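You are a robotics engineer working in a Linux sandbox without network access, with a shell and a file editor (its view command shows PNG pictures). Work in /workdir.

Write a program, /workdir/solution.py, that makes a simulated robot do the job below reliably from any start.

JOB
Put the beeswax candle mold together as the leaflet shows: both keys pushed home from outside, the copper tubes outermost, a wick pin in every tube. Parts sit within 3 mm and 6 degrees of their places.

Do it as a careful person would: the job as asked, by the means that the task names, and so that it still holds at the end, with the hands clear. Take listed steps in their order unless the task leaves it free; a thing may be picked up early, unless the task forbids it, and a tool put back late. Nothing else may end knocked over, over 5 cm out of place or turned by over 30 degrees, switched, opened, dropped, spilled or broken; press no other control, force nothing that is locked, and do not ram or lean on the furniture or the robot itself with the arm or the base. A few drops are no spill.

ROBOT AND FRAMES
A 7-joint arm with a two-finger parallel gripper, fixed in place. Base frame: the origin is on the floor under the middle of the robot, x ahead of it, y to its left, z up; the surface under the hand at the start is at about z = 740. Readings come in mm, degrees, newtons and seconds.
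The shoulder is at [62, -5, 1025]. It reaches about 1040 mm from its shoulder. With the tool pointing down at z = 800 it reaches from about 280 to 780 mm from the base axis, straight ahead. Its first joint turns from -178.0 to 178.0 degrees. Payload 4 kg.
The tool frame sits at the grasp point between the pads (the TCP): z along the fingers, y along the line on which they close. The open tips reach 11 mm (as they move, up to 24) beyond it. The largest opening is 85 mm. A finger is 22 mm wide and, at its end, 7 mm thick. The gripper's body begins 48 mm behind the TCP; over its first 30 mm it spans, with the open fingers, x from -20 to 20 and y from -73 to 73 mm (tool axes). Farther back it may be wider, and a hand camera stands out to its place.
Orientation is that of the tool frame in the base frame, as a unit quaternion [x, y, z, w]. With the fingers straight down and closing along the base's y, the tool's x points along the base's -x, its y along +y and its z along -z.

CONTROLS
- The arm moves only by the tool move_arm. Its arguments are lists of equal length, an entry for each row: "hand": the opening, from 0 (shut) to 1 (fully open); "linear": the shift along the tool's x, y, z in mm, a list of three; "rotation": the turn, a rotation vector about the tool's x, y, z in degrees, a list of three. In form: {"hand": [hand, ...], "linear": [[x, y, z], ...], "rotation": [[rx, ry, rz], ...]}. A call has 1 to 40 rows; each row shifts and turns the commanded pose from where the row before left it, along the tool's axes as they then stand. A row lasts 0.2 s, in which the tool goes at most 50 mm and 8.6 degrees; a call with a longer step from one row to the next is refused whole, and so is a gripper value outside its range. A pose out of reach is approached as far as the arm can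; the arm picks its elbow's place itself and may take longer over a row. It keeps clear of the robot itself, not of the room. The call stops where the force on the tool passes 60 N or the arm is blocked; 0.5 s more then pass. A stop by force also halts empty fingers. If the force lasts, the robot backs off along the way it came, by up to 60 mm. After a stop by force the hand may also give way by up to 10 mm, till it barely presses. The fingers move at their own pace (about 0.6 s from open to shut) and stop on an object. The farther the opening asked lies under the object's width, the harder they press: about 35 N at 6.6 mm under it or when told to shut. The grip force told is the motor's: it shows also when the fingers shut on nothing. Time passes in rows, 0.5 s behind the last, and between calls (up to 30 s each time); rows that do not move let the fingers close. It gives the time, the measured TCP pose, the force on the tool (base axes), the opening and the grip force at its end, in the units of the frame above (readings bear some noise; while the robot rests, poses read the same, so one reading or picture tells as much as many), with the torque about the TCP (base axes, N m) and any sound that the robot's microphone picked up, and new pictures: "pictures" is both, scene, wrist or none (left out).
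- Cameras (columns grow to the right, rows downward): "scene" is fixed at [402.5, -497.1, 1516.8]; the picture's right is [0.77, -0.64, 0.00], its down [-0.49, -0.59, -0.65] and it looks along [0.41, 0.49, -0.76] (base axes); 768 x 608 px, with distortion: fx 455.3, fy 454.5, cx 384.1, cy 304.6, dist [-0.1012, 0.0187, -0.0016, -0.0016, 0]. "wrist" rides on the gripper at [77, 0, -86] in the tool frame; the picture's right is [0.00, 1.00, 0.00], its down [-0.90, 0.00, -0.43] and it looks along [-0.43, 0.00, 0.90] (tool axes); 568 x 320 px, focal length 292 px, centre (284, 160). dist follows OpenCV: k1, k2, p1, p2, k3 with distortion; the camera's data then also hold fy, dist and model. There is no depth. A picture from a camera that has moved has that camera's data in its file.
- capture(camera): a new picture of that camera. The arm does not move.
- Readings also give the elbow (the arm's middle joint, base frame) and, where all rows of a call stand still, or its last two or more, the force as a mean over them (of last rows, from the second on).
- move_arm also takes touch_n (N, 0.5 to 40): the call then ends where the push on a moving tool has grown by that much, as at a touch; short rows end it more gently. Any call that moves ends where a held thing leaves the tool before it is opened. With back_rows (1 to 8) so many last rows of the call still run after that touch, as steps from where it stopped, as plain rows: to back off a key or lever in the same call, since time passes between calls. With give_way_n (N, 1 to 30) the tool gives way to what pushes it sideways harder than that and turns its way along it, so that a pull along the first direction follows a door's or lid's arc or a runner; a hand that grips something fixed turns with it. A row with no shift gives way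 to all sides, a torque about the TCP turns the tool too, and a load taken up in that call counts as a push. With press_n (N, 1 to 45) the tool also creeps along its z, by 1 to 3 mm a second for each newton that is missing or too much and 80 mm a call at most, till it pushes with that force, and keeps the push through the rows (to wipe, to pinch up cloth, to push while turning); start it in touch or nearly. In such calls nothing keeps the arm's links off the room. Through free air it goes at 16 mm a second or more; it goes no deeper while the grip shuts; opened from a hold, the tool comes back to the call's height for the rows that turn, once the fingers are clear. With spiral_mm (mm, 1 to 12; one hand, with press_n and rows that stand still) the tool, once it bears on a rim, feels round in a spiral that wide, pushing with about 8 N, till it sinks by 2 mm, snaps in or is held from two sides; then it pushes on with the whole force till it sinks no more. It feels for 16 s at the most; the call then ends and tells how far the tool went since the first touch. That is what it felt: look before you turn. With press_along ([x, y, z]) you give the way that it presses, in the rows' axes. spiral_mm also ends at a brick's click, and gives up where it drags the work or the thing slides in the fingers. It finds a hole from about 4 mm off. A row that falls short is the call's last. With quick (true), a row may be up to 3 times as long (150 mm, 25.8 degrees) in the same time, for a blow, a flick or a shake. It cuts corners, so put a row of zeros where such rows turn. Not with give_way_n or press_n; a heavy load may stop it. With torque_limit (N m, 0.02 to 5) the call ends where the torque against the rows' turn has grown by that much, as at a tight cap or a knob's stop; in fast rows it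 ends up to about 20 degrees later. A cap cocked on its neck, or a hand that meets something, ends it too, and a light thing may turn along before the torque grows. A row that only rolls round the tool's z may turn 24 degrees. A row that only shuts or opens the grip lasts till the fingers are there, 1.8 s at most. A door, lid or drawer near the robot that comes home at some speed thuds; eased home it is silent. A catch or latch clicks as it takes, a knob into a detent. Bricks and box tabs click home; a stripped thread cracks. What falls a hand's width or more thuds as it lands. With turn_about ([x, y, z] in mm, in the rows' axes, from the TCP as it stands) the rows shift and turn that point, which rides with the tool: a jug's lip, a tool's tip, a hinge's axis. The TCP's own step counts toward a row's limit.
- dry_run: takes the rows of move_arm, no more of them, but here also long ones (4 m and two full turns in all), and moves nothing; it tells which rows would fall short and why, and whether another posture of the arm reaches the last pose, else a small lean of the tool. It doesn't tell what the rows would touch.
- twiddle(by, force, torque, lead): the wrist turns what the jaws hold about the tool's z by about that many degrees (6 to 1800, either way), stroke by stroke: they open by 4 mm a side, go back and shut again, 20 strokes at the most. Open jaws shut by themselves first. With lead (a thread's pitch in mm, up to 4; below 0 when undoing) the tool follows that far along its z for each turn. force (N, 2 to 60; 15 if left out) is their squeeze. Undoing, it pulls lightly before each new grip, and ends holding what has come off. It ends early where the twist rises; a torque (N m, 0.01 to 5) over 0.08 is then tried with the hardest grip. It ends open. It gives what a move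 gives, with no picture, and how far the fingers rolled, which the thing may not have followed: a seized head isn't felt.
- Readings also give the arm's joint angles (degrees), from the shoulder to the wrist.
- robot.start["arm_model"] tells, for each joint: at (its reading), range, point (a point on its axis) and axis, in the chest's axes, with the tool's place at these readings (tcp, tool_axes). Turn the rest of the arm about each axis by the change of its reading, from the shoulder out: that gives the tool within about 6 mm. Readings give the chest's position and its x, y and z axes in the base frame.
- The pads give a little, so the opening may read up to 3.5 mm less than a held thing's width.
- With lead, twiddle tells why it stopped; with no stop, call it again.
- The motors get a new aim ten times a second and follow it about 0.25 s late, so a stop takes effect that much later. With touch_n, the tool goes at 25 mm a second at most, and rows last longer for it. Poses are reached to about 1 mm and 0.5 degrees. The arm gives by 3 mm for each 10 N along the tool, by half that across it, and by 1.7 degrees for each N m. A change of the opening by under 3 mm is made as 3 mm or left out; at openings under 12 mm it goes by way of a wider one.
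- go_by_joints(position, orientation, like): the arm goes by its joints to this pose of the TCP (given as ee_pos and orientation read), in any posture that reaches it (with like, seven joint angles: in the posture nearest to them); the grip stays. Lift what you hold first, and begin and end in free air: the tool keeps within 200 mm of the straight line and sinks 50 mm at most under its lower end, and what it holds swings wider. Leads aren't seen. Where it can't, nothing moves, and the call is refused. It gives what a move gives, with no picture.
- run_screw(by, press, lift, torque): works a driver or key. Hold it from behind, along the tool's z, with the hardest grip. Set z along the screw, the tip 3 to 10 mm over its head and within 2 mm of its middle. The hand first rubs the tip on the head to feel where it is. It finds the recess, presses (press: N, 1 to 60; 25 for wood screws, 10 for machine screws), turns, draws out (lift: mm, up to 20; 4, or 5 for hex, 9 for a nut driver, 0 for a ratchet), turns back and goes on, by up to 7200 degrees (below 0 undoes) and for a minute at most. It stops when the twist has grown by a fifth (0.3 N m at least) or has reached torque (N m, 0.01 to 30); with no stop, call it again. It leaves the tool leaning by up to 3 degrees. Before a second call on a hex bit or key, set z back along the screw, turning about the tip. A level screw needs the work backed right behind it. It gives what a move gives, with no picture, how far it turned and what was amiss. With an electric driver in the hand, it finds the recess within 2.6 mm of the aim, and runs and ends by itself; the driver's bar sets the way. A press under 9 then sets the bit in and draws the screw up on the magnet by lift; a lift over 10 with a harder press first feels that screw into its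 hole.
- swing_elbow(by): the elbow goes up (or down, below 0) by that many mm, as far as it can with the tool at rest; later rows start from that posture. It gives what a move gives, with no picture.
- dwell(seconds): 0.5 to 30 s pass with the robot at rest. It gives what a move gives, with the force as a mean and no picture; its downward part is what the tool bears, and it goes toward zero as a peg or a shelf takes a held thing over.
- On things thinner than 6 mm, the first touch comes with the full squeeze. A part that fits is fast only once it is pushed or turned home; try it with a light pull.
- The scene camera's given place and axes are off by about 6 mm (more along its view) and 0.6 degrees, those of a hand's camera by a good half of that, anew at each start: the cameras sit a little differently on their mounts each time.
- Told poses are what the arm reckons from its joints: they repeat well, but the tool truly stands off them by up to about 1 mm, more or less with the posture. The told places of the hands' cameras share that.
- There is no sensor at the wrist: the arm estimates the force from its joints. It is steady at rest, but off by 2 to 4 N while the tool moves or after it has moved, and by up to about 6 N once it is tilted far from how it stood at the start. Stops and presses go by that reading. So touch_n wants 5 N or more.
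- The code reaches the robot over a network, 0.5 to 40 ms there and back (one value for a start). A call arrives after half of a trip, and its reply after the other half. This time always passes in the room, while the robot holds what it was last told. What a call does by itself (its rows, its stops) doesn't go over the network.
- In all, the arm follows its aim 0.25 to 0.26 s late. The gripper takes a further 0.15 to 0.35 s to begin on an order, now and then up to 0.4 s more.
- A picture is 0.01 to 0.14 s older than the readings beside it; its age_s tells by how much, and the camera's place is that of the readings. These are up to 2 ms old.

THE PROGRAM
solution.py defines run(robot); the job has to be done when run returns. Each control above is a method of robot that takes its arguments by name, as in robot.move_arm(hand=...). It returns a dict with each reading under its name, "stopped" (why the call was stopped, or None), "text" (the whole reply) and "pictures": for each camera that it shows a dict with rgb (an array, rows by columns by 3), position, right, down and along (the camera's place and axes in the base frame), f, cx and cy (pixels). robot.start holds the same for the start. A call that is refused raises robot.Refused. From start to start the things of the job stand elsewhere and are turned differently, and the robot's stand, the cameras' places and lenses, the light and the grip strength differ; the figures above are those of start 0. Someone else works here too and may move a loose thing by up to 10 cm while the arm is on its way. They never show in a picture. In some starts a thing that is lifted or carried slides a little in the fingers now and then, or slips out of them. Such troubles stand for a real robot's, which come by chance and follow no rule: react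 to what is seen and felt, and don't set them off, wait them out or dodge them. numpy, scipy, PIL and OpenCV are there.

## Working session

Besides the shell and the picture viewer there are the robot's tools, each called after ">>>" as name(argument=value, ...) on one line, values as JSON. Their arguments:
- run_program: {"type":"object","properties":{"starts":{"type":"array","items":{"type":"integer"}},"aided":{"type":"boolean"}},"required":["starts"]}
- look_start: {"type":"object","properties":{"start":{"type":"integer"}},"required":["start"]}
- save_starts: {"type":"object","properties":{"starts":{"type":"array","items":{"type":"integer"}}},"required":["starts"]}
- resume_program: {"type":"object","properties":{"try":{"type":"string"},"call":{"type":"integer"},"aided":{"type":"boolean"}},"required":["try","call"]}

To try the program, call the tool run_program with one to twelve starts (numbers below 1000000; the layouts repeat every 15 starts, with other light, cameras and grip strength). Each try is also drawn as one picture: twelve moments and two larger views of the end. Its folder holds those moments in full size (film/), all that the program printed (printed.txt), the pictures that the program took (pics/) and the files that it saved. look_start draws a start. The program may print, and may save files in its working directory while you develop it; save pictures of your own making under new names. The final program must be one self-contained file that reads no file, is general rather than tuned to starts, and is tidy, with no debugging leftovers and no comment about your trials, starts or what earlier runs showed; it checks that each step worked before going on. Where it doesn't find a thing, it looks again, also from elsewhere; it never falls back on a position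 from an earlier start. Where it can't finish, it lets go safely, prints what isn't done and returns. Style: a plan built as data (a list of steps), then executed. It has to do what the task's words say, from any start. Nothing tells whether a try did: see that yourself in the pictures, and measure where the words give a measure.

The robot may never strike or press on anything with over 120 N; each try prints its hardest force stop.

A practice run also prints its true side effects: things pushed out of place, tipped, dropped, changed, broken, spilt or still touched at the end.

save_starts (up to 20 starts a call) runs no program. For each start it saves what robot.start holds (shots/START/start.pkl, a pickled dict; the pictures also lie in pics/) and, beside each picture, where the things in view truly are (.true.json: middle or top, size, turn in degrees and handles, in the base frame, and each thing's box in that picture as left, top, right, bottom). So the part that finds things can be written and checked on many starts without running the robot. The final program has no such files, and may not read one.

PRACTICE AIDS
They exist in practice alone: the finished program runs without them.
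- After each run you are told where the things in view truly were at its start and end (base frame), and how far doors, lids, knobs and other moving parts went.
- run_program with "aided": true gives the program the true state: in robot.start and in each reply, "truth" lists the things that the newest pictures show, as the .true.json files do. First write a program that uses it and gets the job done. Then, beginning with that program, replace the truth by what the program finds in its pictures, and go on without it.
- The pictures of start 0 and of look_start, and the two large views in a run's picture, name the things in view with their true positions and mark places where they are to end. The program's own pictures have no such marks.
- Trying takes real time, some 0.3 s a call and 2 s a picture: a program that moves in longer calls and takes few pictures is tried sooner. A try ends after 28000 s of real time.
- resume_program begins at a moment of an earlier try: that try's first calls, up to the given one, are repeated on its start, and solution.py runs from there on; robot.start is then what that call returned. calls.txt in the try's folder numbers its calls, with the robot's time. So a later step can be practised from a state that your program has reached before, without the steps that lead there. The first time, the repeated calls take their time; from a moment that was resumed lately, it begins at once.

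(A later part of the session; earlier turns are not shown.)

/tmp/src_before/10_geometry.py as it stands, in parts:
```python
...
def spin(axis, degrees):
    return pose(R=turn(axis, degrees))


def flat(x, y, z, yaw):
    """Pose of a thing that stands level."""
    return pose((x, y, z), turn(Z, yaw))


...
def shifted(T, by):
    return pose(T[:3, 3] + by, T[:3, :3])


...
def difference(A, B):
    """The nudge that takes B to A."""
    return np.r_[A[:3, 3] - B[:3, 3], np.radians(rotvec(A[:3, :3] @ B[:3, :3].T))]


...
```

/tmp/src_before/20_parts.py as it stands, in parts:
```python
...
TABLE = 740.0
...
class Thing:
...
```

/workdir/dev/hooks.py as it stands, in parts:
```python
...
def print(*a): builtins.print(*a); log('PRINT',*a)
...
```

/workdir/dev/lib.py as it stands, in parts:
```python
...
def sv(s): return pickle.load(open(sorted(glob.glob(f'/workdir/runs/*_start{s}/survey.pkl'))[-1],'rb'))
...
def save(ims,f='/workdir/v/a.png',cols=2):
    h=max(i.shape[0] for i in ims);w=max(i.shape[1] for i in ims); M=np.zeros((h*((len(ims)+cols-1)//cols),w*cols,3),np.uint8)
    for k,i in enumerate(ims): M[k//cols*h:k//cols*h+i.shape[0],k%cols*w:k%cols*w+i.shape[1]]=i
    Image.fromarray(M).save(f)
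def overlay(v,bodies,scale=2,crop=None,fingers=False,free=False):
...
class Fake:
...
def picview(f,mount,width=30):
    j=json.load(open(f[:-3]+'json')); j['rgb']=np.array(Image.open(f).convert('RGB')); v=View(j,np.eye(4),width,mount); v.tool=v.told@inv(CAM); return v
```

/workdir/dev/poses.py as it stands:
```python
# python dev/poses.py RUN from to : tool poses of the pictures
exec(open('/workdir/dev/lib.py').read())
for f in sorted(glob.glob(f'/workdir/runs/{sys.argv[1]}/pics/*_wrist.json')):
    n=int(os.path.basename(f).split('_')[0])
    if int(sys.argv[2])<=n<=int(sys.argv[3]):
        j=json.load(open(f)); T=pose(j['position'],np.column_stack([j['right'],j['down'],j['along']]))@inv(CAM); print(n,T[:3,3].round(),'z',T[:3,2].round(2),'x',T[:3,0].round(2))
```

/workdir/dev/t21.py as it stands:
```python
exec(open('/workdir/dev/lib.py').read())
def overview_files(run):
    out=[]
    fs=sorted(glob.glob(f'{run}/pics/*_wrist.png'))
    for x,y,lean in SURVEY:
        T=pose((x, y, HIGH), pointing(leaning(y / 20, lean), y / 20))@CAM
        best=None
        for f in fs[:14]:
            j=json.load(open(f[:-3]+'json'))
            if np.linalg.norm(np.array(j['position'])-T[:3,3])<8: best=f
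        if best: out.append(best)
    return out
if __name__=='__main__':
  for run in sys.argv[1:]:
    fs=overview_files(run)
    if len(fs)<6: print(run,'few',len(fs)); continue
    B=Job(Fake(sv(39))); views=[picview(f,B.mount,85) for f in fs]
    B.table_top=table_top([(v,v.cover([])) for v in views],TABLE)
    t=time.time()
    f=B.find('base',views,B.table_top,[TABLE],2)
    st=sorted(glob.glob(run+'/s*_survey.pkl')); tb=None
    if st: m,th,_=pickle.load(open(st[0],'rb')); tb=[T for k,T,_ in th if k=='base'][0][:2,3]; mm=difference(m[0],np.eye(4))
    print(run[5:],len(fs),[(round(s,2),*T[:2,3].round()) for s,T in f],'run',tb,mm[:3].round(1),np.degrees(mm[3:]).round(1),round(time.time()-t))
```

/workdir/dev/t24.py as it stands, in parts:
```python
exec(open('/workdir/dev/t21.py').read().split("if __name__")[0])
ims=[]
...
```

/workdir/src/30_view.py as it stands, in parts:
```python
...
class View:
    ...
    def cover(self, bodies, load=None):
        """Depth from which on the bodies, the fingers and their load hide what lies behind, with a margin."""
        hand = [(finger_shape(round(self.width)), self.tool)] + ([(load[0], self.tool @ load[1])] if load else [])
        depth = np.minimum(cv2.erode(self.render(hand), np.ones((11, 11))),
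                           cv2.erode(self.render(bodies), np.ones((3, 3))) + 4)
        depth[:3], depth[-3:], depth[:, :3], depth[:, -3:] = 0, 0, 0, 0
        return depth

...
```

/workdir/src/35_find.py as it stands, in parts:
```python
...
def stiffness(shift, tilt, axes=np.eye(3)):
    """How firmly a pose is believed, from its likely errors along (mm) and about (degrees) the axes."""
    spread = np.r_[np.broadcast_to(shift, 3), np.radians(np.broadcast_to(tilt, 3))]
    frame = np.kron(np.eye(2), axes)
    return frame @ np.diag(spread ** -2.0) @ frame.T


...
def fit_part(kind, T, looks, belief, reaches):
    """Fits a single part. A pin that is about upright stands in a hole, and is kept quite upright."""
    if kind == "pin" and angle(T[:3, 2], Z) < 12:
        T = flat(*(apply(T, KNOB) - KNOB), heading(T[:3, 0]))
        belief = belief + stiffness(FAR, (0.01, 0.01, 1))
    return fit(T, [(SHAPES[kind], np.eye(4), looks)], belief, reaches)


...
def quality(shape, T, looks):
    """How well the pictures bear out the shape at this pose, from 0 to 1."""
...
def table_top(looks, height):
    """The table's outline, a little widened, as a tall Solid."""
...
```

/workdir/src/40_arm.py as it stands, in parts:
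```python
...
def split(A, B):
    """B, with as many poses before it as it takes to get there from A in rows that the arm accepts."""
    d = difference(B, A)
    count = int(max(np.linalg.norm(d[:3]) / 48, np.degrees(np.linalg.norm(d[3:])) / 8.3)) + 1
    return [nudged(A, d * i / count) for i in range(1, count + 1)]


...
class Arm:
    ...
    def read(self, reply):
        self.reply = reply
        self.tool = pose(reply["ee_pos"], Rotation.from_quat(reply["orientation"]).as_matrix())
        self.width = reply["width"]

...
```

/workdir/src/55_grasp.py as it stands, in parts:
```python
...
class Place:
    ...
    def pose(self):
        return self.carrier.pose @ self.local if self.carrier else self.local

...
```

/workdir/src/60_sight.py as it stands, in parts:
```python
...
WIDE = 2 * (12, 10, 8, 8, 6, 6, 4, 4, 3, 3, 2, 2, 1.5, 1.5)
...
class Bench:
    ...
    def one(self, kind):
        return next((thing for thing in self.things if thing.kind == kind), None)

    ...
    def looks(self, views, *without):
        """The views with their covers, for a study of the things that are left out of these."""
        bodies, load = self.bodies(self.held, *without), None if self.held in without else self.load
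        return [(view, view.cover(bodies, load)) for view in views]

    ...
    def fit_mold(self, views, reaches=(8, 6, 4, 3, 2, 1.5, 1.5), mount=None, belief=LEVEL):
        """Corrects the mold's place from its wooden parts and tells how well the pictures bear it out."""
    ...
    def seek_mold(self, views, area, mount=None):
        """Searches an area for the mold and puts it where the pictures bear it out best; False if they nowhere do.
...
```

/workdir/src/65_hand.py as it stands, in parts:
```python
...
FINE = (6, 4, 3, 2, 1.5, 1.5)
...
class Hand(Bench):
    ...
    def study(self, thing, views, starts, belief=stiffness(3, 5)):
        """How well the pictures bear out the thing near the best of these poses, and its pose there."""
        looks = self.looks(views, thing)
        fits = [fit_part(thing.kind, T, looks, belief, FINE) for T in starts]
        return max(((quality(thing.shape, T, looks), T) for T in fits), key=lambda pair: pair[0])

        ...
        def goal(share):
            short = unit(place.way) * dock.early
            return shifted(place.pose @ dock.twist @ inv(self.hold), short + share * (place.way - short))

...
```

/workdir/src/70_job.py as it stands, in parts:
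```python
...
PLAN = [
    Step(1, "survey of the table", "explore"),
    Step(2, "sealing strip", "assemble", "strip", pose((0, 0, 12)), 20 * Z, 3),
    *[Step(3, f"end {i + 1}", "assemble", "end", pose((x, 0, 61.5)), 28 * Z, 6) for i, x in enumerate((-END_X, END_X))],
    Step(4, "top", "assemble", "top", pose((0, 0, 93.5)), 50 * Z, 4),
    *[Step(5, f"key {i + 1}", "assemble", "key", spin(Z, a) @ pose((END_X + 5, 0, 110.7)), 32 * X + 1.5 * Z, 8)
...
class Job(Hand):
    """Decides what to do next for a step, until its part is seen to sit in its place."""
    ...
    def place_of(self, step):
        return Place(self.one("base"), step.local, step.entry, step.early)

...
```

View /workdir/v/a.png

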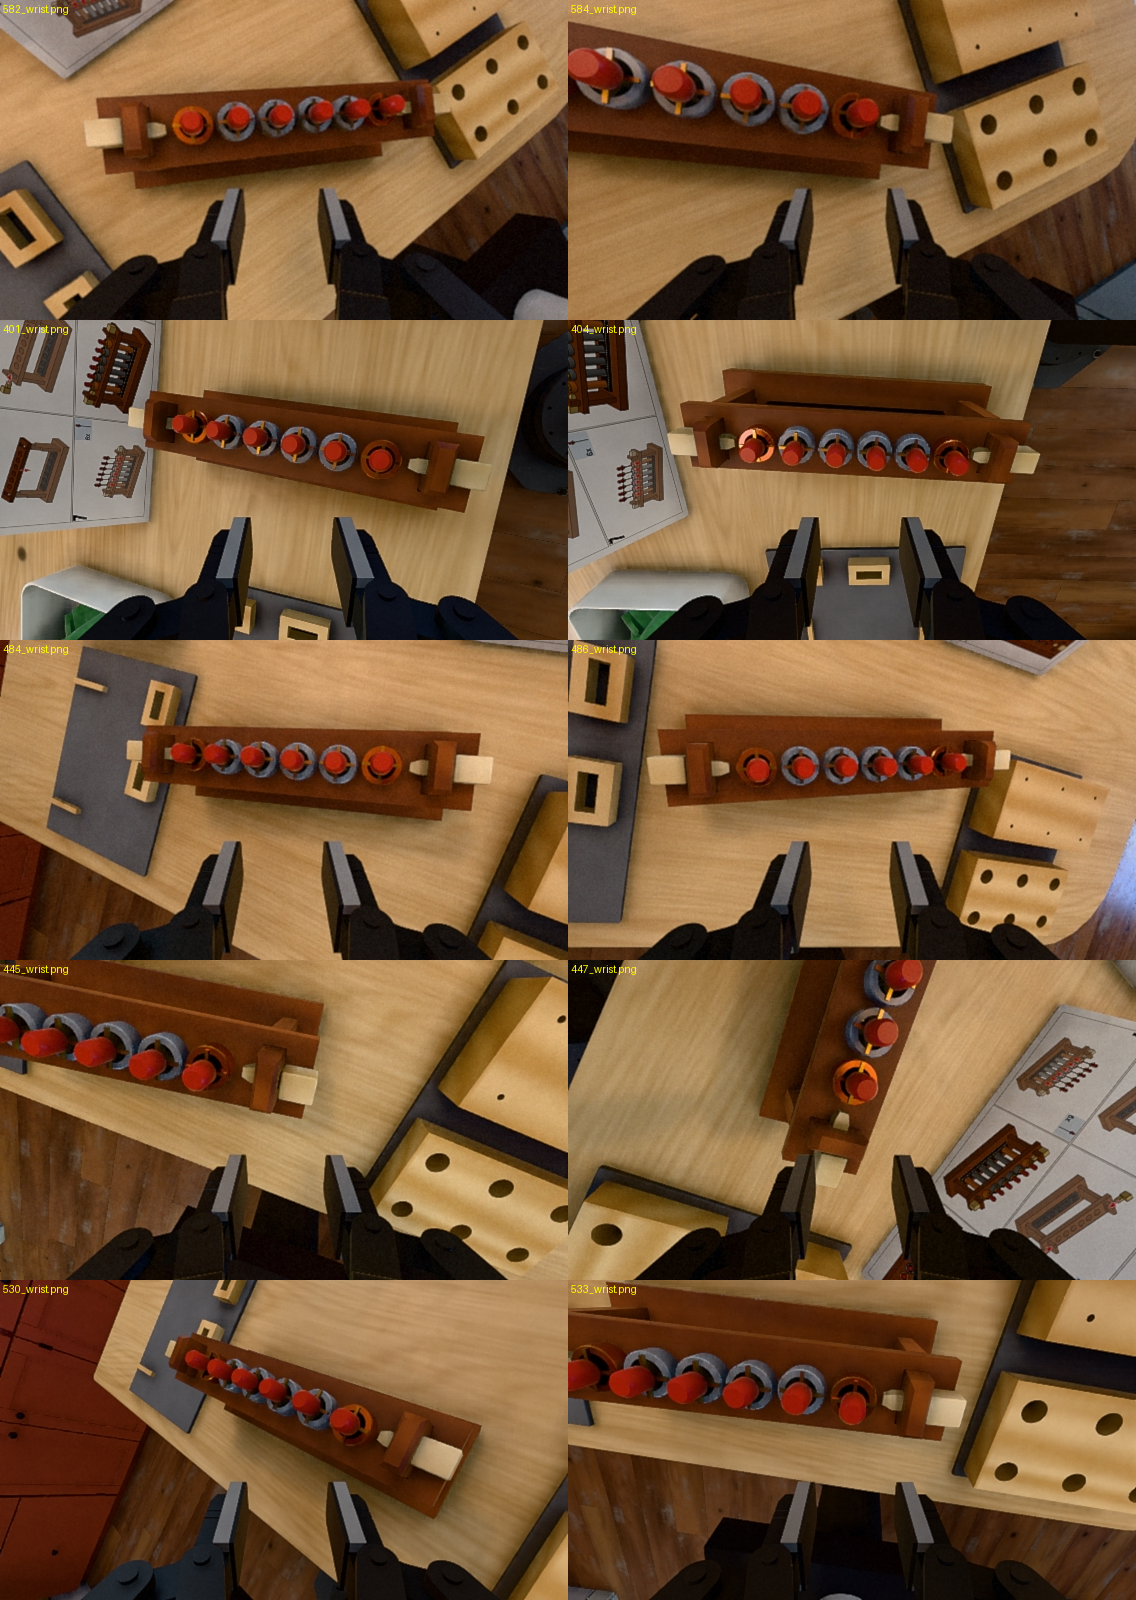

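View /workdir/runs/024_start1001/film.png

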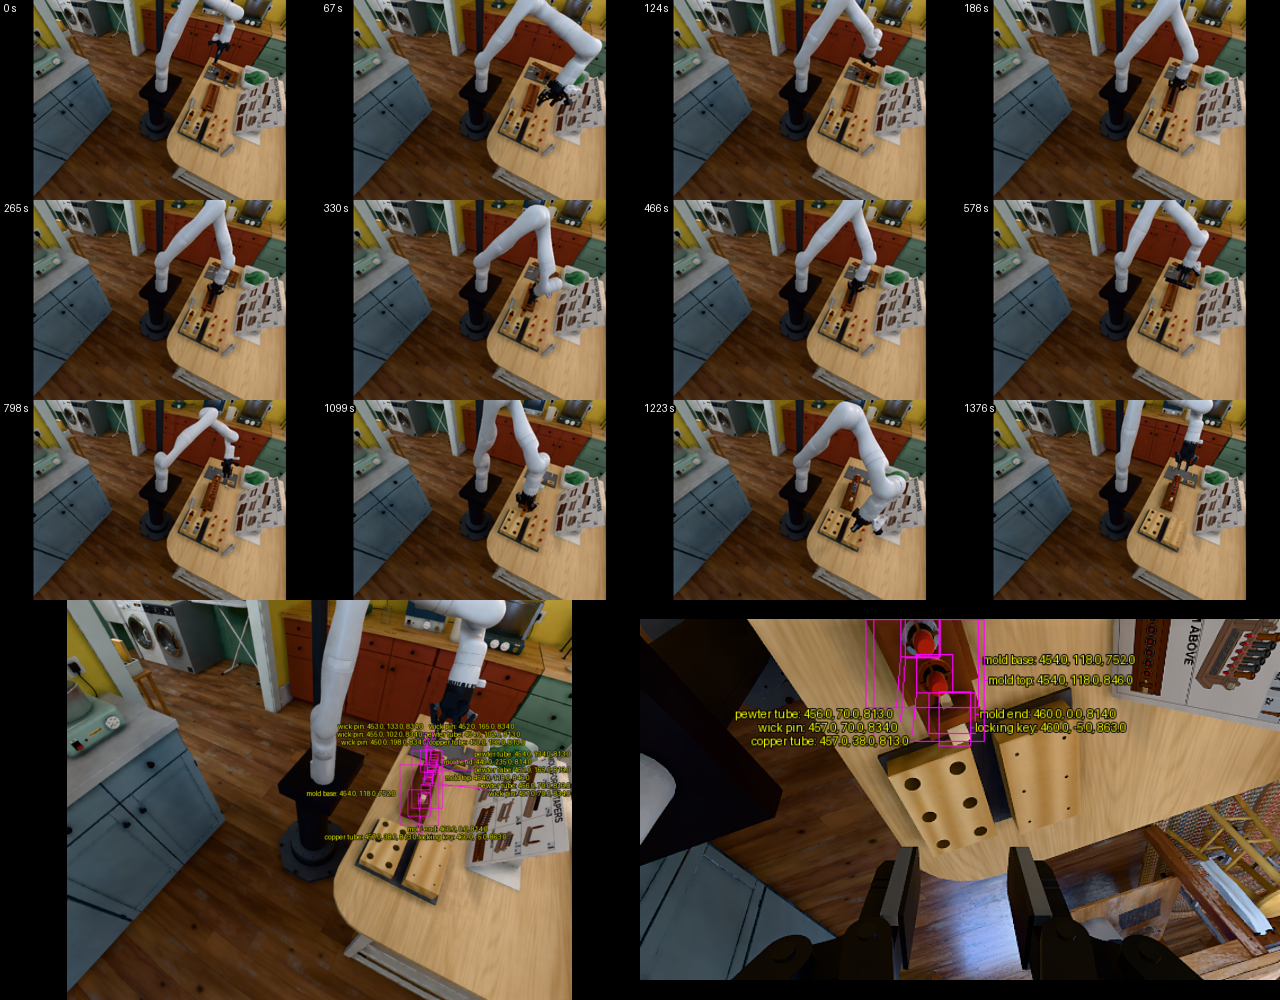

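```bash
cd /workdir; cat > dev/t28.py <<'EOF'
exec(open('/workdir/dev/t21.py').read().split("if __name__")[0])
def rebuild(run,base):
    fs=sorted(glob.glob(f'{run}/pics/*_wrist.png'))
    ov=overview_files(run); i=fs.index(ov[-1])
    B=Job(Fake(sv(39))); views=[picview(f,B.mount,85) for f in ov]
    B.table_top=table_top([(v,v.cover([])) for v in views],TABLE)
    B.things[:]=[Thing('base',np.eye(4))]; B.seek_mold(views,B.table_top,B.mount)
    B.fit_mold(views+[picview(f,B.mount,85) for f in fs[i+1:i+5]],WIDE,B.mount)
    b=B.one('base'); b.pose=flat(base[0],base[1],752,base[2])
    for s in PLAN:
        if s.kind: t=Thing(s.kind,b.pose@s.local,s.local); B.things.append(t); B.done[s]=t
    return B
def pics(run,B,ns,w=35): return [picview(f'{run}/pics/{n:03d}_wrist.png',B.mount,w) for n in ns]
EOF
python dev/poses.py 024_start1012 440 590 | cut -c1-60 | awk '{printf "%s | ", $0} NR%3==0{print ""}' | sed 's/  */ /g' | head -50
```

```text
440 [575. 282. 941.] z [ 0. -0.01 -1. ] x [ 0.75 0.67 -0 | 443 [575. 282. 996.] z [ 0. -0. -1.] x [0.74 0.67 0. ] | 444 [573. 282. 992.] z [ 0. -0. -1.] x [0.87 0.5 0. ] | 
447 [574. 283. 939.] z [ 0. -0. -1.] x [0.87 0.49 0. ] | 448 [550. 280. 946.] z [ 0.04 -0.06 -1. ] x [0.86 0.51 0.01 | 449 [502. 287. 916.] z [ 0.63 -0.2 -0.75] x [0.62 0.72 0.33 | 
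450 [500. 296. 913.] z [ 0.66 -0.25 -0.71] x [0.69 0.57 0.44 | 451 [555. 274. 949.] z [ 0.01 -0.02 -1. ] x [ 0.77 0.64 -0 | 454 [574. 284. 943.] z [ 0. -0. -1.] x [0.87 0.49 0. ] | 
457 [575. 283. 998.] z [ 0. -0. -1.] x [ 0.87 0.5 -0. ] | 458 [575. 283. 992.] z [-0.01 0. -1. ] x [ 0.87 0.49 -0 | 461 [574. 283. 943.] z [-0. 0.01 -1. ] x [0.87 0.5 0. | 
462 [550. 280. 947.] z [ 0.05 -0.06 -1. ] x [0.86 0.52 0.01 | 463 [503. 288. 916.] z [ 0.63 -0.2 -0.75] x [0.62 0.71 0.33 | 464 [497. 179. 990.] z [ 0.3 0.23 -0.93] x [ 0.93 -0.31 0 | 
465 [566. 165. 990.] z [-0.15 0.33 -0.93] x [ 0.9 -0.35 -0 | 466 [498. 275. 980.] z [ 0.29 -0.38 -0.88] x [ 0.9 -0.19 0 | 467 [465. 255. 973.] z [ 0.5 -0.25 -0.83] x [ 0.84 -0.08 0 | 
468 [455. 168. 933.] z [ 0.3 -0.31 -0.9 ] x [0.95 0.05 0.3 | 469 [493. 106. 945.] z [-0.12 0.43 -0.9 ] x [ 0.99 -0.05 -0 | 470 [522. 168. 948.] z [-0.12 0.39 -0.91] x [ 0.97 -0.14 -0 | 
471 [502. 221. 945.] z [ 0.09 -0.24 -0.97] x [ 0.99 -0.06 0 | 472 [516. 246. 946.] z [ 0.09 -0.22 -0.97] x [1. 0.03 0.08 | 473 [536. 192. 947.] z [-0.12 0.42 -0.9 ] x [ 0.98 -0.07 -0 | 
474 [551. 226. 948.] z [-0.12 0.39 -0.91] x [ 0.97 -0.16 -0 | 475 [531. 281. 945.] z [ 0.09 -0.25 -0.96] x [ 0.99 -0.07 0 | 476 [543. 305. 947.] z [ 0.09 -0.22 -0.97] x [1. 0.01 0.09 | 
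477 [563. 251. 948.] z [-0.12 0.41 -0.9 ] x [ 0.98 -0.09 -0 | 479 [522. 169. 949.] z [-0.13 0.39 -0.91] x [ 0.96 -0.17 -0 | 480 [503. 223. 946.] z [ 0.09 -0.26 -0.96] x [ 0.99 -0.09 0 | 
482 [533. 196. 943.] z [-0. 0. -1.] x [ 0.75 0.67 -0. ] | 485 [533. 196. 998.] z [-0. -0. -1.] x [ 0.75 0.67 -0. ] | 486 [532. 196. 993.] z [-0. -0. -1.] x [ 0.75 0.67 -0. ] | 
489 [531. 196. 939.] z [ 0.01 -0. -1. ] x [0.75 0.67 0. | 490 [513. 185. 946.] z [ 0.01 -0.02 -1. ] x [ 0.75 0.67 -0 | 491 [519. 157. 939.] z [-0.11 0.46 -0.88] x [ 0.99 0.07 -0 | 
492 [520. 162. 945.] z [-0.12 0.43 -0.9 ] x [ 0.99 -0.04 -0 | 493 [502. 217. 946.] z [ 0.09 -0.22 -0.97] x [1. 0.04 0.08 | 495 [531. 195. 943.] z [ 0. -0. -1.] x [ 0.86 0.51 -0. ] | 
498 [532. 196. 998.] z [ 0. -0. -1.] x [ 0.86 0.51 -0. ] | 499 [531. 198. 992.] z [-0.01 0. -1. ] x [ 0.87 0.5 -0 | 502 [532. 197. 939.] z [ 0. 0.01 -1. ] x [0.87 0.5 0.01 | 
503 [507. 193. 945.] z [ 0.04 -0.06 -1. ] x [0.86 0.52 0. | 504 [533. 128. 916.] z [-0.22 0.64 -0.73] x [0.69 0.63 0.35 | 505 [567. 223. 930.] z [-0.16 0.59 -0.8 ] x [0.87 0.46 0.17 | 
506 [549. 281. 951.] z [ 0.05 -0.07 -1. ] x [0.87 0.49 0.01 | 509 [575. 282. 941.] z [ 0. -0. -1.] x [0.46 0.89 0. ] | 512 [574. 283. 996.] z [ 0. -0. -1.] x [0.46 0.89 0. ] | 
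513 [573. 284. 992.] z [-0.01 0. -1. ] x [0.44 0.9 0. | 516 [574. 283. 941.] z [-0.01 0. -1. ] x [ 0.44 0.9 -0 | 517 [568. 260. 947.] z [-0.08 0.06 -1. ] x [0.47 0.88 0.01 | 
518 [577. 214. 917.] z [-0.22 0.64 -0.73] x [0.68 0.64 0.36 | 519 [498. 184. 991.] z [ 0.29 0.2 -0.94] x [ 0.9 -0.4 0 | 520 [567. 168. 991.] z [-0.16 0.31 -0.94] x [ 0.86 -0.42 -0 | 
521 [499. 279. 979.] z [ 0.28 -0.41 -0.87] x [ 0.87 -0.27 0 | 522 [440. 282. 940.] z [ 0.66 -0.43 -0.62] x [0.69 0.01 0.73 | 523 [489. 265. 921.] z [ 0.47 -0.35 -0.81] x [ 0.74 -0.36 0 | 
524 [543. 210. 951.] z [-0.16 0.3 -0.94] x [ 0.85 -0.45 -0 | 525 [558. 243. 951.] z [-0.17 0.29 -0.94] x [ 0.83 -0.47 -0 | 526 [498. 282. 923.] z [ 0.54 -0.16 -0.83] x [ 0.68 -0.49 0 | 
527 [487. 256. 922.] z [ 0.52 -0.18 -0.83] x [ 0.63 -0.58 0 | 528 [551. 221. 951.] z [-0.21 0.23 -0.95] x [ 0.7 -0.65 -0 | 530 [547. 224. 943.] z [-0. -0. -1.] x [ 0.87 0.5 -0. ] | 
533 [547. 224. 997.] z [ 0. 0. -1.] x [0.87 0.5 0. ] | 534 [546. 225. 992.] z [ 0. 0. -1.] x [0.87 0.5 0. ] | 538 [547. 226. 940.] z [ 0. 0. -1.] x [0.87 0.5 0. ] | 
539 [522. 222. 946.] z [ 0.05 -0.06 -1. ] x [0.86 0.52 0.01 | 540 [548. 157. 916.] z [-0.22 0.64 -0.74] x [0.69 0.63 0.35 | 541 [539. 165. 931.] z [-0.15 0.59 -0.8 ] x [0.87 0.46 0.17 | 
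542 [521. 223. 950.] z [ 0.05 -0.07 -1. ] x [0.87 0.49 0.01 | 544 [547. 225. 942.] z [ 0. 0. -1.] x [0.86 0.51 0. ] | 547 [546. 225. 996.] z [-0.01 -0. -1. ] x [ 0.86 0.51 -0 | 
548 [545. 225. 992.] z [-0. 0.01 -1. ] x [0.87 0.5 0. | 551 [546. 226. 939.] z [-0. 0.01 -1. ] x [0.87 0.49 0. | 552 [522. 222. 946.] z [ 0.04 -0.06 -1. ] x [0.86 0.51 0. | 
553 [548. 157. 916.] z [-0.22 0.64 -0.74] x [0.69 0.63 0.35 | 554 [498. 185. 991.] z [ 0.29 0.2 -0.94] x [ 0.89 -0.41 0 | 555 [568. 168. 991.] z [-0.16 0.3 -0.94] x [ 0.86 -0.43 -0 | 
556 [498. 279. 979.] z [ 0.28 -0.41 -0.87] x [ 0.87 -0.28 0 | 557 [466. 258. 972.] z [ 0.49 -0.28 -0.82] x [ 0.82 -0.17 0 | 558 [456. 172. 932.] z [ 0.3 -0.34 -0.89] x [ 0.94 -0.05 0 | 
559 [494. 109. 946.] z [-0.12 0.4 -0.91] x [ 0.97 -0.14 -0 | 560 [508. 143. 949.] z [-0.13 0.37 -0.92] x [ 0.95 -0.21 -0 | 561 [488. 197. 944.] z [ 0.09 -0.26 -0.96] x [ 0.98 -0.12 0 | 
562 [531. 278. 945.] z [ 0.09 -0.24 -0.97] x [ 0.99 -0.03 0 | 563 [551. 224. 948.] z [-0.12 0.4 -0.91] x [ 0.97 -0.13 -0 | 564 [564. 257. 949.] z [-0.13 0.37 -0.92] x [ 0.96 -0.2 -0 | 
566 [544. 312. 945.] z [ 0.08 -0.26 -0.96] x [ 0.99 -0.11 0 | 567 [531. 278. 946.] z [ 0.09 -0.24 -0.97] x [ 1. -0.03 0 | 568 [551. 225. 948.] z [-0.12 0.4 -0.91] x [ 0.98 -0.12 -0 | 
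570 [562. 253. 943.] z [-0. 0. -1.] x [0.74 0.67 0. ] | 573 [561. 254. 996.] z [-0.01 -0.01 -1. ] x [ 0.75 0.66 -0 | 574 [560. 254. 992.] z [ 0.01 -0. -1. ] x [0.74 0.67 0. | 
577 [560. 255. 939.] z [ 0.01 -0. -1. ] x [0.74 0.67 0. | 578 [541. 242. 946.] z [ 0. -0.01 -1. ] x [ 0.74 0.67 -0 | 579 [484. 271. 907.] z [ 0.67 -0.28 -0.69] x [0.72 0.47 0.51 | 
580 [503. 192. 993.] z [ 0.27 0.15 -0.95] x [ 0.83 -0.54 0 | 581 [ 538. 207. 1000.] z [ 0.04 0.05 -1. ] x [ 0.83 -0.56 | 582 [504. 284. 977.] z [ 0.26 -0.45 -0.86] x [ 0.81 -0.38 0 | 
583 [470. 265. 971.] z [ 0.48 -0.32 -0.82] x [ 0.77 -0.3 0 | 584 [458. 180. 931.] z [ 0.29 -0.38 -0.88] x [ 0.9 -0.19 0 | 585 [495. 115. 951.] z [-0.13 0.36 -0.92] x [ 0.94 -0.26 -0 | 
```

```bash
cd /workdir; cat > dev/t29.py <<'EOF'
exec(open('/workdir/dev/t28.py').read())
run='runs/024_start1012'; B=rebuild(run,(538.6,211.6,-116)); print(difference(B.mount[0],np.eye(4)))
pins=[s for s in PLAN if s.kind=='pin']
ims=[]
for ns,which in (((464,465,466,467),range(6)),((470,471),[2]),((472,473),[3]),((474,475),[4]),((476,477),[5]),((580,581,582,583),range(6))):
    V=pics(run,B,ns); print(ns,'mold',round(B.fit_mold(V),2))
    for i in which:
        t=B.done[pins[i]]; goal=B.place_of(pins[i]).pose; L=B.looks(V,t); out=[]
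        for a in (0,8,16,24,32,40,-40,-32,-24,-16,-8):
            T=fit_part('pin',goal@spin(Z,a),L,stiffness(3,5),FINE); d=difference(T,goal)
            out.append(f'{np.degrees(d[5]):.0f}:{100*quality(t.shape,T,L):.0f}')
        T=fit_part('pin',goal,L,stiffness(3,5),FINE)
        print(' pin',i+1,difference(T,goal)[:3].round(1),' '.join(out))
V=pics(run,B,(470,471,474,475))
save([overlay(v,[B.done[s].body for s in pins[2:5:2]],3,crop=(170,50,400,200)) for v in V])
EOF
python dev/t29.py
```

```text
[ 1.14 -0.14 -7.22 -0.01  0.    0.01]
(464, 465, 466, 467) mold 0.59
 pin 1 [ 0.1 -0.3  1.2] 0:53 8:53 16:53 24:54 32:54 40:51 -40:53 -32:52 -24:55 -16:56 -8:55
 pin 2 [1.3 0.  1. ] -0:54 8:53 16:50 24:50 32:48 40:48 -40:48 -32:47 -24:50 -16:50 -8:55
 pin 3 [ 0.9 -1.   2. ] 0:61 8:53 16:54 24:51 32:50 40:51 -40:48 -32:51 -24:52 -16:53 -8:54
 pin 4 [ 1.  -0.7  2. ] 0:63 8:54 16:52 24:53 32:53 40:50 -40:48 -32:51 -24:52 -16:55 -8:55
 pin 5 [0.4 0.  2. ] -0:61 8:55 16:55 24:52 32:51 40:55 -40:54 -32:50 -24:53 -16:56 -8:59
 pin 6 [ 0.7 -0.7  1.6] 0:52 8:51 16:49 24:47 32:47 40:49 -40:48 -32:48 -24:50 -16:52 -8:52
(470, 471) mold 0.58
 pin 3 [ 0.8 -1.3  1.2] 0:49 8:45 16:37 24:40 32:38 40:39 -40:43 -32:40 -24:42 -16:41 -8:47
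(472, 473) mold 0.64
 pin 4 [ 0.9 -0.6  1.3] 0:55 8:53 16:55 24:49 32:50 40:49 -40:53 -32:49 -24:51 -16:52 -8:56
(474, 475) mold 0.65
 pin 5 [0.5 0.6 1.6] -0:53 8:52 16:51 24:49 32:47 40:46 -40:45 -32:47 -24:48 -16:49 -8:52
(476, 477) mold 0.65
 pin 6 [0.8 0.1 1. ] -0:42 8:43 16:43 24:40 32:40 40:40 -40:40 -32:42 -24:42 -16:44 -8:46
(580, 581, 582, 583) mold 0.68
 pin 1 [0.3 0.5 1.8] -0:57 8:57 16:54 24:56 32:55 40:55 -40:55 -32:53 -24:55 -16:55 -8:59
 pin 2 [1.  0.1 2.7] -0:68 8:57 15:58 24:56 32:55 40:54 -40:55 -32:52 -24:55 -16:57 -7:59
 pin 3 [0.3 0.5 2.7] -1:69 7:57 16:58 24:56 32:55 40:55 -40:56 -32:55 -24:55 -16:59 -6:62
 pin 4 [ 0.2 -0.2  3.1] 0:69 7:58 16:60 24:56 32:57 40:54 -40:56 -32:55 -24:55 -16:57 -7:56
 pin 5 [0.2 0.5 2.9] -1:65 8:54 16:56 24:54 32:52 40:52 -40:53 -32:52 -23:53 -16:57 -7:58
 pin 6 [ 0.6 -0.2  2.5] 0:56 8:55 16:49 24:50 32:49 40:51 -40:51 -32:52 -24:53 -16:54 -8:55
```

View /workdir/v/a.png

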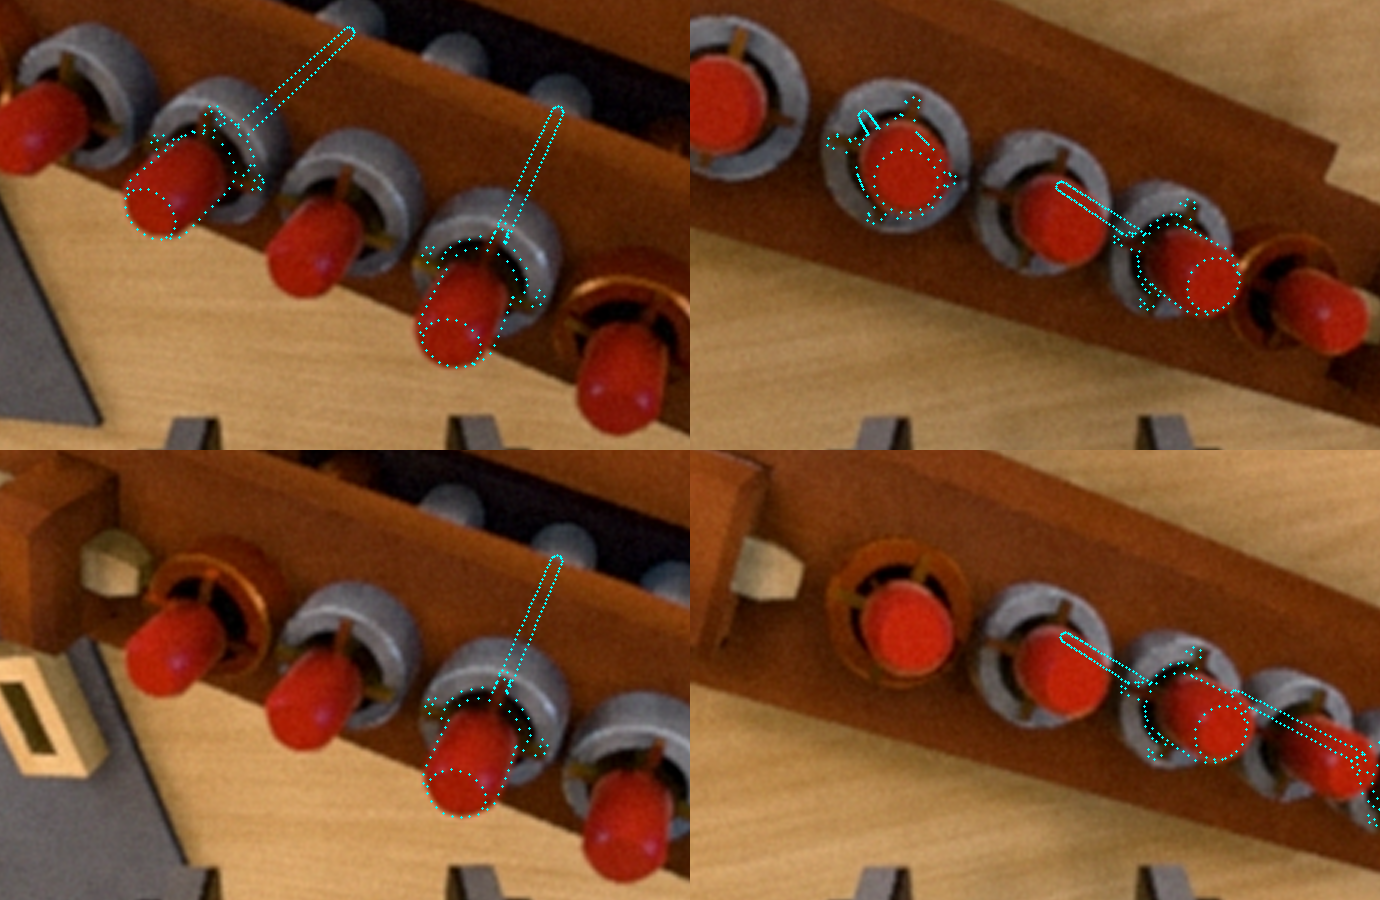

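```bash
cd /workdir; cat dev/t20.py; grep -h "NOT SEATED pin" runs/02[23]*/log.txt | cut -c1-120 | head -20; grep -hc "SEATED pin" runs/02[23]*/log.txt | tr '\n' ' '; grep -h " SEATED pin" runs/02[123]*/log.txt | sed 's/.*\[//; s/\].*//' | awk '{print $3}' | sort -n | awk '{a[NR]=$1} END{print a[1],a[int(NR*.05)],a[int(NR/2)],a[int(NR*.95)],a[NR],NR}'; python dev/poses.py 024_start1001 85 330 | awk '{print $1,$2,$3,$4,$5}' | sed 's/\[ */[/; s/ z.*//; s/\.//g' | tr '\n' ' '
```

```text
exec(open('/workdir/dev/lib.py').read())
for run in sys.argv[1:]:
    B=state(sorted(glob.glob(f'runs/{run}/s*_wickpin6.pkl'))[0]); pins=sorted([t for t in B.things if t.kind=='pin' and t.place is not None],key=lambda t:t.place[0,3])
    V=[picview(f,B.mount,35) for f in sorted(glob.glob(f'runs/{run}/pics/*_wrist.png'))[-110:]]
    allp=list(pins)
    for k,p in enumerate(pins):
        c=apply(p.pose,p.shape.skin[0][:40]).mean(0)
        vs=[v for v in V if abs(np.linalg.norm(v.camera[:3,3]-c)-190)<6 and np.linalg.norm(v.project(c[None])[0][0]-(284,119))<8][-2:]
        if not vs: print('none'); continue
        keep=list(B.things); B.things[:]=[t for t in keep if t not in allp[k+1:]]
        B.fit_mold(vs)
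        q=[B.study(p,vs,[p.pose@spin(Z,a)])[0] for a in range(-42,45,6)]
        B.things[:]=keep
        print(run[4:],k+1,len(vs),' '.join(f'{int(100*x):2d}' for x in q),'best',range(-42,45,6)[np.argmax(q)],flush=True)
[301  936 1239 174] NOT SEATED pin 0.68 [-0.6 -0.2  1.6] 12.3 -12.3
[328 1003 1320 181] NOT SEATED pin 0.61 [-0.5  0.1  0.2] 12.2 -12.2
[380 1137 1491 195] NOT SEATED pin 0.65 [ 1.1 -0.1  0.7] 12.3 12.3
[243  708  948 110] NOT SEATED pin 0.66 [ 1.5 -0.3  2.5] 0.4 -0.4
[272  877 1226 213] NOT SEATED pin 0.66 [0.9 1.  1.2] 8.2 -8.2
[338 1055 1442 231] NOT SEATED pin 0.67 [ 0.6 -0.3  1.4] 8.3 -8.3
[357 1111 1513 241] NOT SEATED pin 0.67 [ 0.5  0.1 -0.1] 7.8 -7.8
[306  944 1279 173] NOT SEATED pin 0.67 [0.9 0.1 1.4] 7.7 -7.7
[295  856 1092 120] NOT SEATED pin 0.65 [0.3 0.3 0.6] 8.6 -8.6
[321  920 1171 126] NOT SEATED pin 0.64 [ 0.  -0.1  0.5] 7.3 -7.3
[411 1319 1699 299] NOT SEATED pin 0.61 [ 0.4 -0.1  0.1] 11.4 -11.4
[450 1413 1824 307] NOT SEATED pin 0.65 [ 1.3 -0.7  0.3] 12.0 -12.0
[482 1493 1923 317] NOT SEATED pin 0.66 [ 0.3 -0.1  0.2] 7.5 7.5
[343 1004 1263 144] NOT SEATED pin 0.62 [-0.2  1.   1.3] 8.3 8.3
[311  969 1240 160] NOT SEATED pin 0.58 [-1.  -0.   0.2] 7.7 7.7
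[340 1052 1343 166] NOT SEATED pin 0.54 [-0.1 -0.9 -0.2] 12.1 12.1
[353 1085 1384 169] NOT SEATED pin 0.53 [-0.3 -0.8  0.7] 40.2 40.2
[366 1114 1423 171] NOT SEATED pin 0.53 [ 0.3 -0.7  0.2] 7.7 -7.7
[383 1154 1473 175] NOT SEATED pin 0.61 [1.  1.2 2.5] 0.3 -0.3
15 13 15 0 13 14 15 0 13 17 -1.1 -0.2 0.6 1.8 3.5 176
87 [463 114 836] 88 [488 119 862] 89 [467 135 863] 90 [468 136 871] 92 [461 58 849] 94 [461 113 836] 98 [463 112 822] 99 [472 113 930] 100 [461 113 808] 103 [463 114 835] 105 [485 108 861] 106 [464 123 865] 107 [465 123 870] 108 [457 46 848] 111 [460 114 837] 114 [461 113 823] 115 [472 113 929] 116 [461 114 808] 120 [461 115 834] 121 [487 121 862] 122 [465 135 864] 123 [466 136 866] 124 [459 58 845] 127 [458 115 835] 130 [460 114 820] 131 [470 114 929] 132 [459 115 810] 136 [460 114 840] 137 [482 110 863] 138 [461 124 863] 139 [462 124 866] 140 [455 46 844] 143 [458 116 834] 146 [460 116 820] 147 [468 115 929] 148 [459 116 810] 152 [460 116 837] 153 [484 121 863] 154 [464 137 864] 156 [463 138 865] 157 [457 61 845] 159 [457 117 834] 163 [458 116 820] 164 [469 115 929] 165 [459 117 810] 168 [459 116 835] 169 [485 123 862] 170 [463 137 865] 172 [464 137 866] 173 [456 60 845] 175 [456 116 834] 178 [458 116 820] 179 [468 115 929] 180 [457 116 811] 182 [458 116 813] 185 [458 117 841] 186 [483 123 862] 187 [462 138 864] 188 [463 139 871] 189 [455 62 850] 191 [454 118 838] 195 [456 117 823] 196 [467 117 930] 197 [456 116 810] 200 [456 116 836] 201 [481 122 862] 202 [460 138 864] 204 [461 138 870] 205 [453 61 848] 207 [454 116 837] 210 [456 115 822] 211 [465 116 929] 212 [455 117 808] 216 [455 117 835] 217 [478 110 862] 218 [456 125 864] 219 [457 125 866] 220 [450 48 845] 222 [452 117 834] 225 [454 116 820] 226 [464 117 930] 228 [453 118 812] 231 [454 117 840] 232 [479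 124 862] 233 [457 139 864] 235 [458 140 871] 236 [451 62 851] 238 [452 118 838] 242 [453 117 823] 243 [463 116 930] 244 [453 117 807] 247 [453 117 837] 248 [479 123 863] 249 [456 138 865] 250 [458 359 912] 251 [397 388 867] 255 [479 362 919] 258 [479 362 904] 259 [449 235 900] 262 [448 236 916] 263 [402 256 897] 264 [401 301 871] 265 [528 392 896] 266 [572 302 892] 269 [578 363 919] 273 [578 363 904] 274 [459 -1 899] 277 [458 -0 916] 278 [450 56 894] 279 [444 48 898] 280 [483 494 917] 281 [511 518 923] 283 [493 551 815] 287 [492 550 791] 288 [462 119 929] 289 [453 119 909] 292 [454 120 903] 293 [458 136 1014] 294 [419 171 1004] 295 [374 444 856] 296 [434 383 825] 299 [387 424 820] 303 [386 425 795] 305 [448 289 883] 306 [446 289 882] 309 [447 256 925] 311 [448 244 919] 316 [448 246 934] 317 [428 237 960] 318 [398 287 938] 319 [515 337 831] 321 [547 279 845] 323 [548 308 819] 326 [548 307 794] 327 [461 -54 888] 330 [460 -20 932] 
```

```bash
cd /workdir; cat > dev/t30.py <<'EOF'
exec(open('/workdir/dev/t28.py').read())
run='runs/024_start1001'; B=rebuild(run,(465,114,93)); print(difference(B.mount[0],np.eye(4)))
st=PLAN[1]; t=B.done[st]; B.things[:]=[B.one('base'),t]
ims=[]
for ns in ((88,89),(105,106),(121,122),(137,138),(153,154),(169,170),(186,187),(201,202),(217,218),(232,233),(248,249)):
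    t.place=None; V=pics(run,B,ns,50); q=B.fit_mold(V); q=B.fit_mold(V); goal=B.place_of(st).pose; out=[]
    for by in (0,5,11):
        s,T=B.study(t,V,[shifted(goal,by*Z)]); d=difference(T,goal); R=goal[:3,:3]
        out.append(f'{s:.2f} {(R.T@d[:3]).round(1)} {np.degrees(R.T@d[3:]).round(1)}')
    print(ns,round(q,2),B.one('base').pose[:2,3].round(1),' | '.join(out))
    if ns[0] in (88,153,248):
        s,T=B.study(t,V,[shifted(goal,by*Z) for by in (0,5,11)])
        ims+=[cv2.resize(V[1].rgb,None,fx=2,fy=2)[100:400,250:900],overlay(V[1],[(t.shape,T)],2,crop=(125,50,450,200))]
save(ims)
EOF
python dev/t30.py
```

```text
[-2.54 -2.28  2.6   0.    0.   -0.  ]
(88, 89) 0.48 [464. 114.] 0.19 [ 0.7 -0.   4.1] [ 0.3 -1.7 -0.9] | 0.24 [1.1 0.5 5.9] [-0.5 -2.7 -0.5] | 0.15 [ 0.6  0.6 10.3] [-0.6  0.4 -0.3]
(105, 106) 0.45 [463.6 114.4] 0.22 [0.1 0.  4. ] [ 1.  -1.6 -0.4] | 0.22 [0.4 0.4 5.9] [-2.  -2.5 -0.1] | 0.15 [-0.   0.7 10.6] [-1.6  0.6 -0.2]
(121, 122) 0.52 [462.6 114.8] 0.32 [0.9 1.  1.6] [-1.8 -0.1 -0.2] | 0.32 [0.8 1.  1.7] [-1.9 -0.1 -0.2] | 0.20 [-0.2  1.1 10.1] [-4.1  0.1 -0.2]
(137, 138) 0.48 [460.9 115.6] 0.27 [0.6 0.3 1.5] [-0.7 -0.  -0.2] | 0.28 [0.6 0.2 1.6] [-1.6 -0.  -0.2] | 0.17 [-0.4  0.7 10.5] [-1.4  0.1 -0.2]
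(153, 154) 0.55 [460.6 116.5] 0.34 [0.8 0.5 1.3] [-1.6 -0.1 -0.3] | 0.35 [0.7 0.5 1.4] [-1.6 -0.1 -0.3] | 0.17 [-0.4  1.   9.7] [-4.   0.1 -0.2]
(169, 170) 0.51 [460.3 116.6] 0.30 [0.5 1.1 1.6] [-1.9 -0.1 -0.2] | 0.27 [0.4 1.  1.7] [-2.2 -0.1 -0.2] | 0.20 [-0.6  1.2 10.2] [-4.3  0.  -0.2]
(186, 187) 0.5 [458.8 116.6] 0.24 [2.1 0.4 4.9] [ 1.2 -2.1 -0.5] | 0.22 [2.1 0.7 6.6] [-1.5 -3.  -0.2] | 0.19 [ 1.2  0.8 10.7] [-1.1  0.1 -0.2]
(201, 202) 0.47 [456.9 116.9] 0.28 [0.5 0.5 5. ] [-0.  -2.4 -0.4] | 0.27 [0.5 0.5 5.1] [-0.5 -2.4 -0.4] | 0.16 [-0.   0.6  9.7] [-1.   0.4 -0.2]
(217, 218) 0.47 [456.4 116.8] 0.25 [0.6 1.  1.7] [-2.4 -0.1 -0.2] | 0.26 [0.5 1.  1.8] [-2.5 -0.  -0.2] | 0.20 [-0.2  1.  10.6] [-3.4  0.2 -0.2]
(232, 233) 0.43 [455.  117.1] 0.20 [ 1.6 -0.1  4.8] [ 0.9 -2.  -0.8] | 0.23 [1.6 0.4 6.4] [ 0.6 -3.  -0.4] | 0.14 [ 0.8  0.5 10.8] [ 0.4  0.1 -0.3]
(248, 249) 0.51 [454.3 117.2] 0.34 [0.8 1.  1.5] [-1.9 -0.1 -0.2] | 0.33 [0.8 1.  1.5] [-1.9 -0.1 -0.2] | 0.21 [-0.3  1.  10.1] [-3.6  0.1 -0.2]
```

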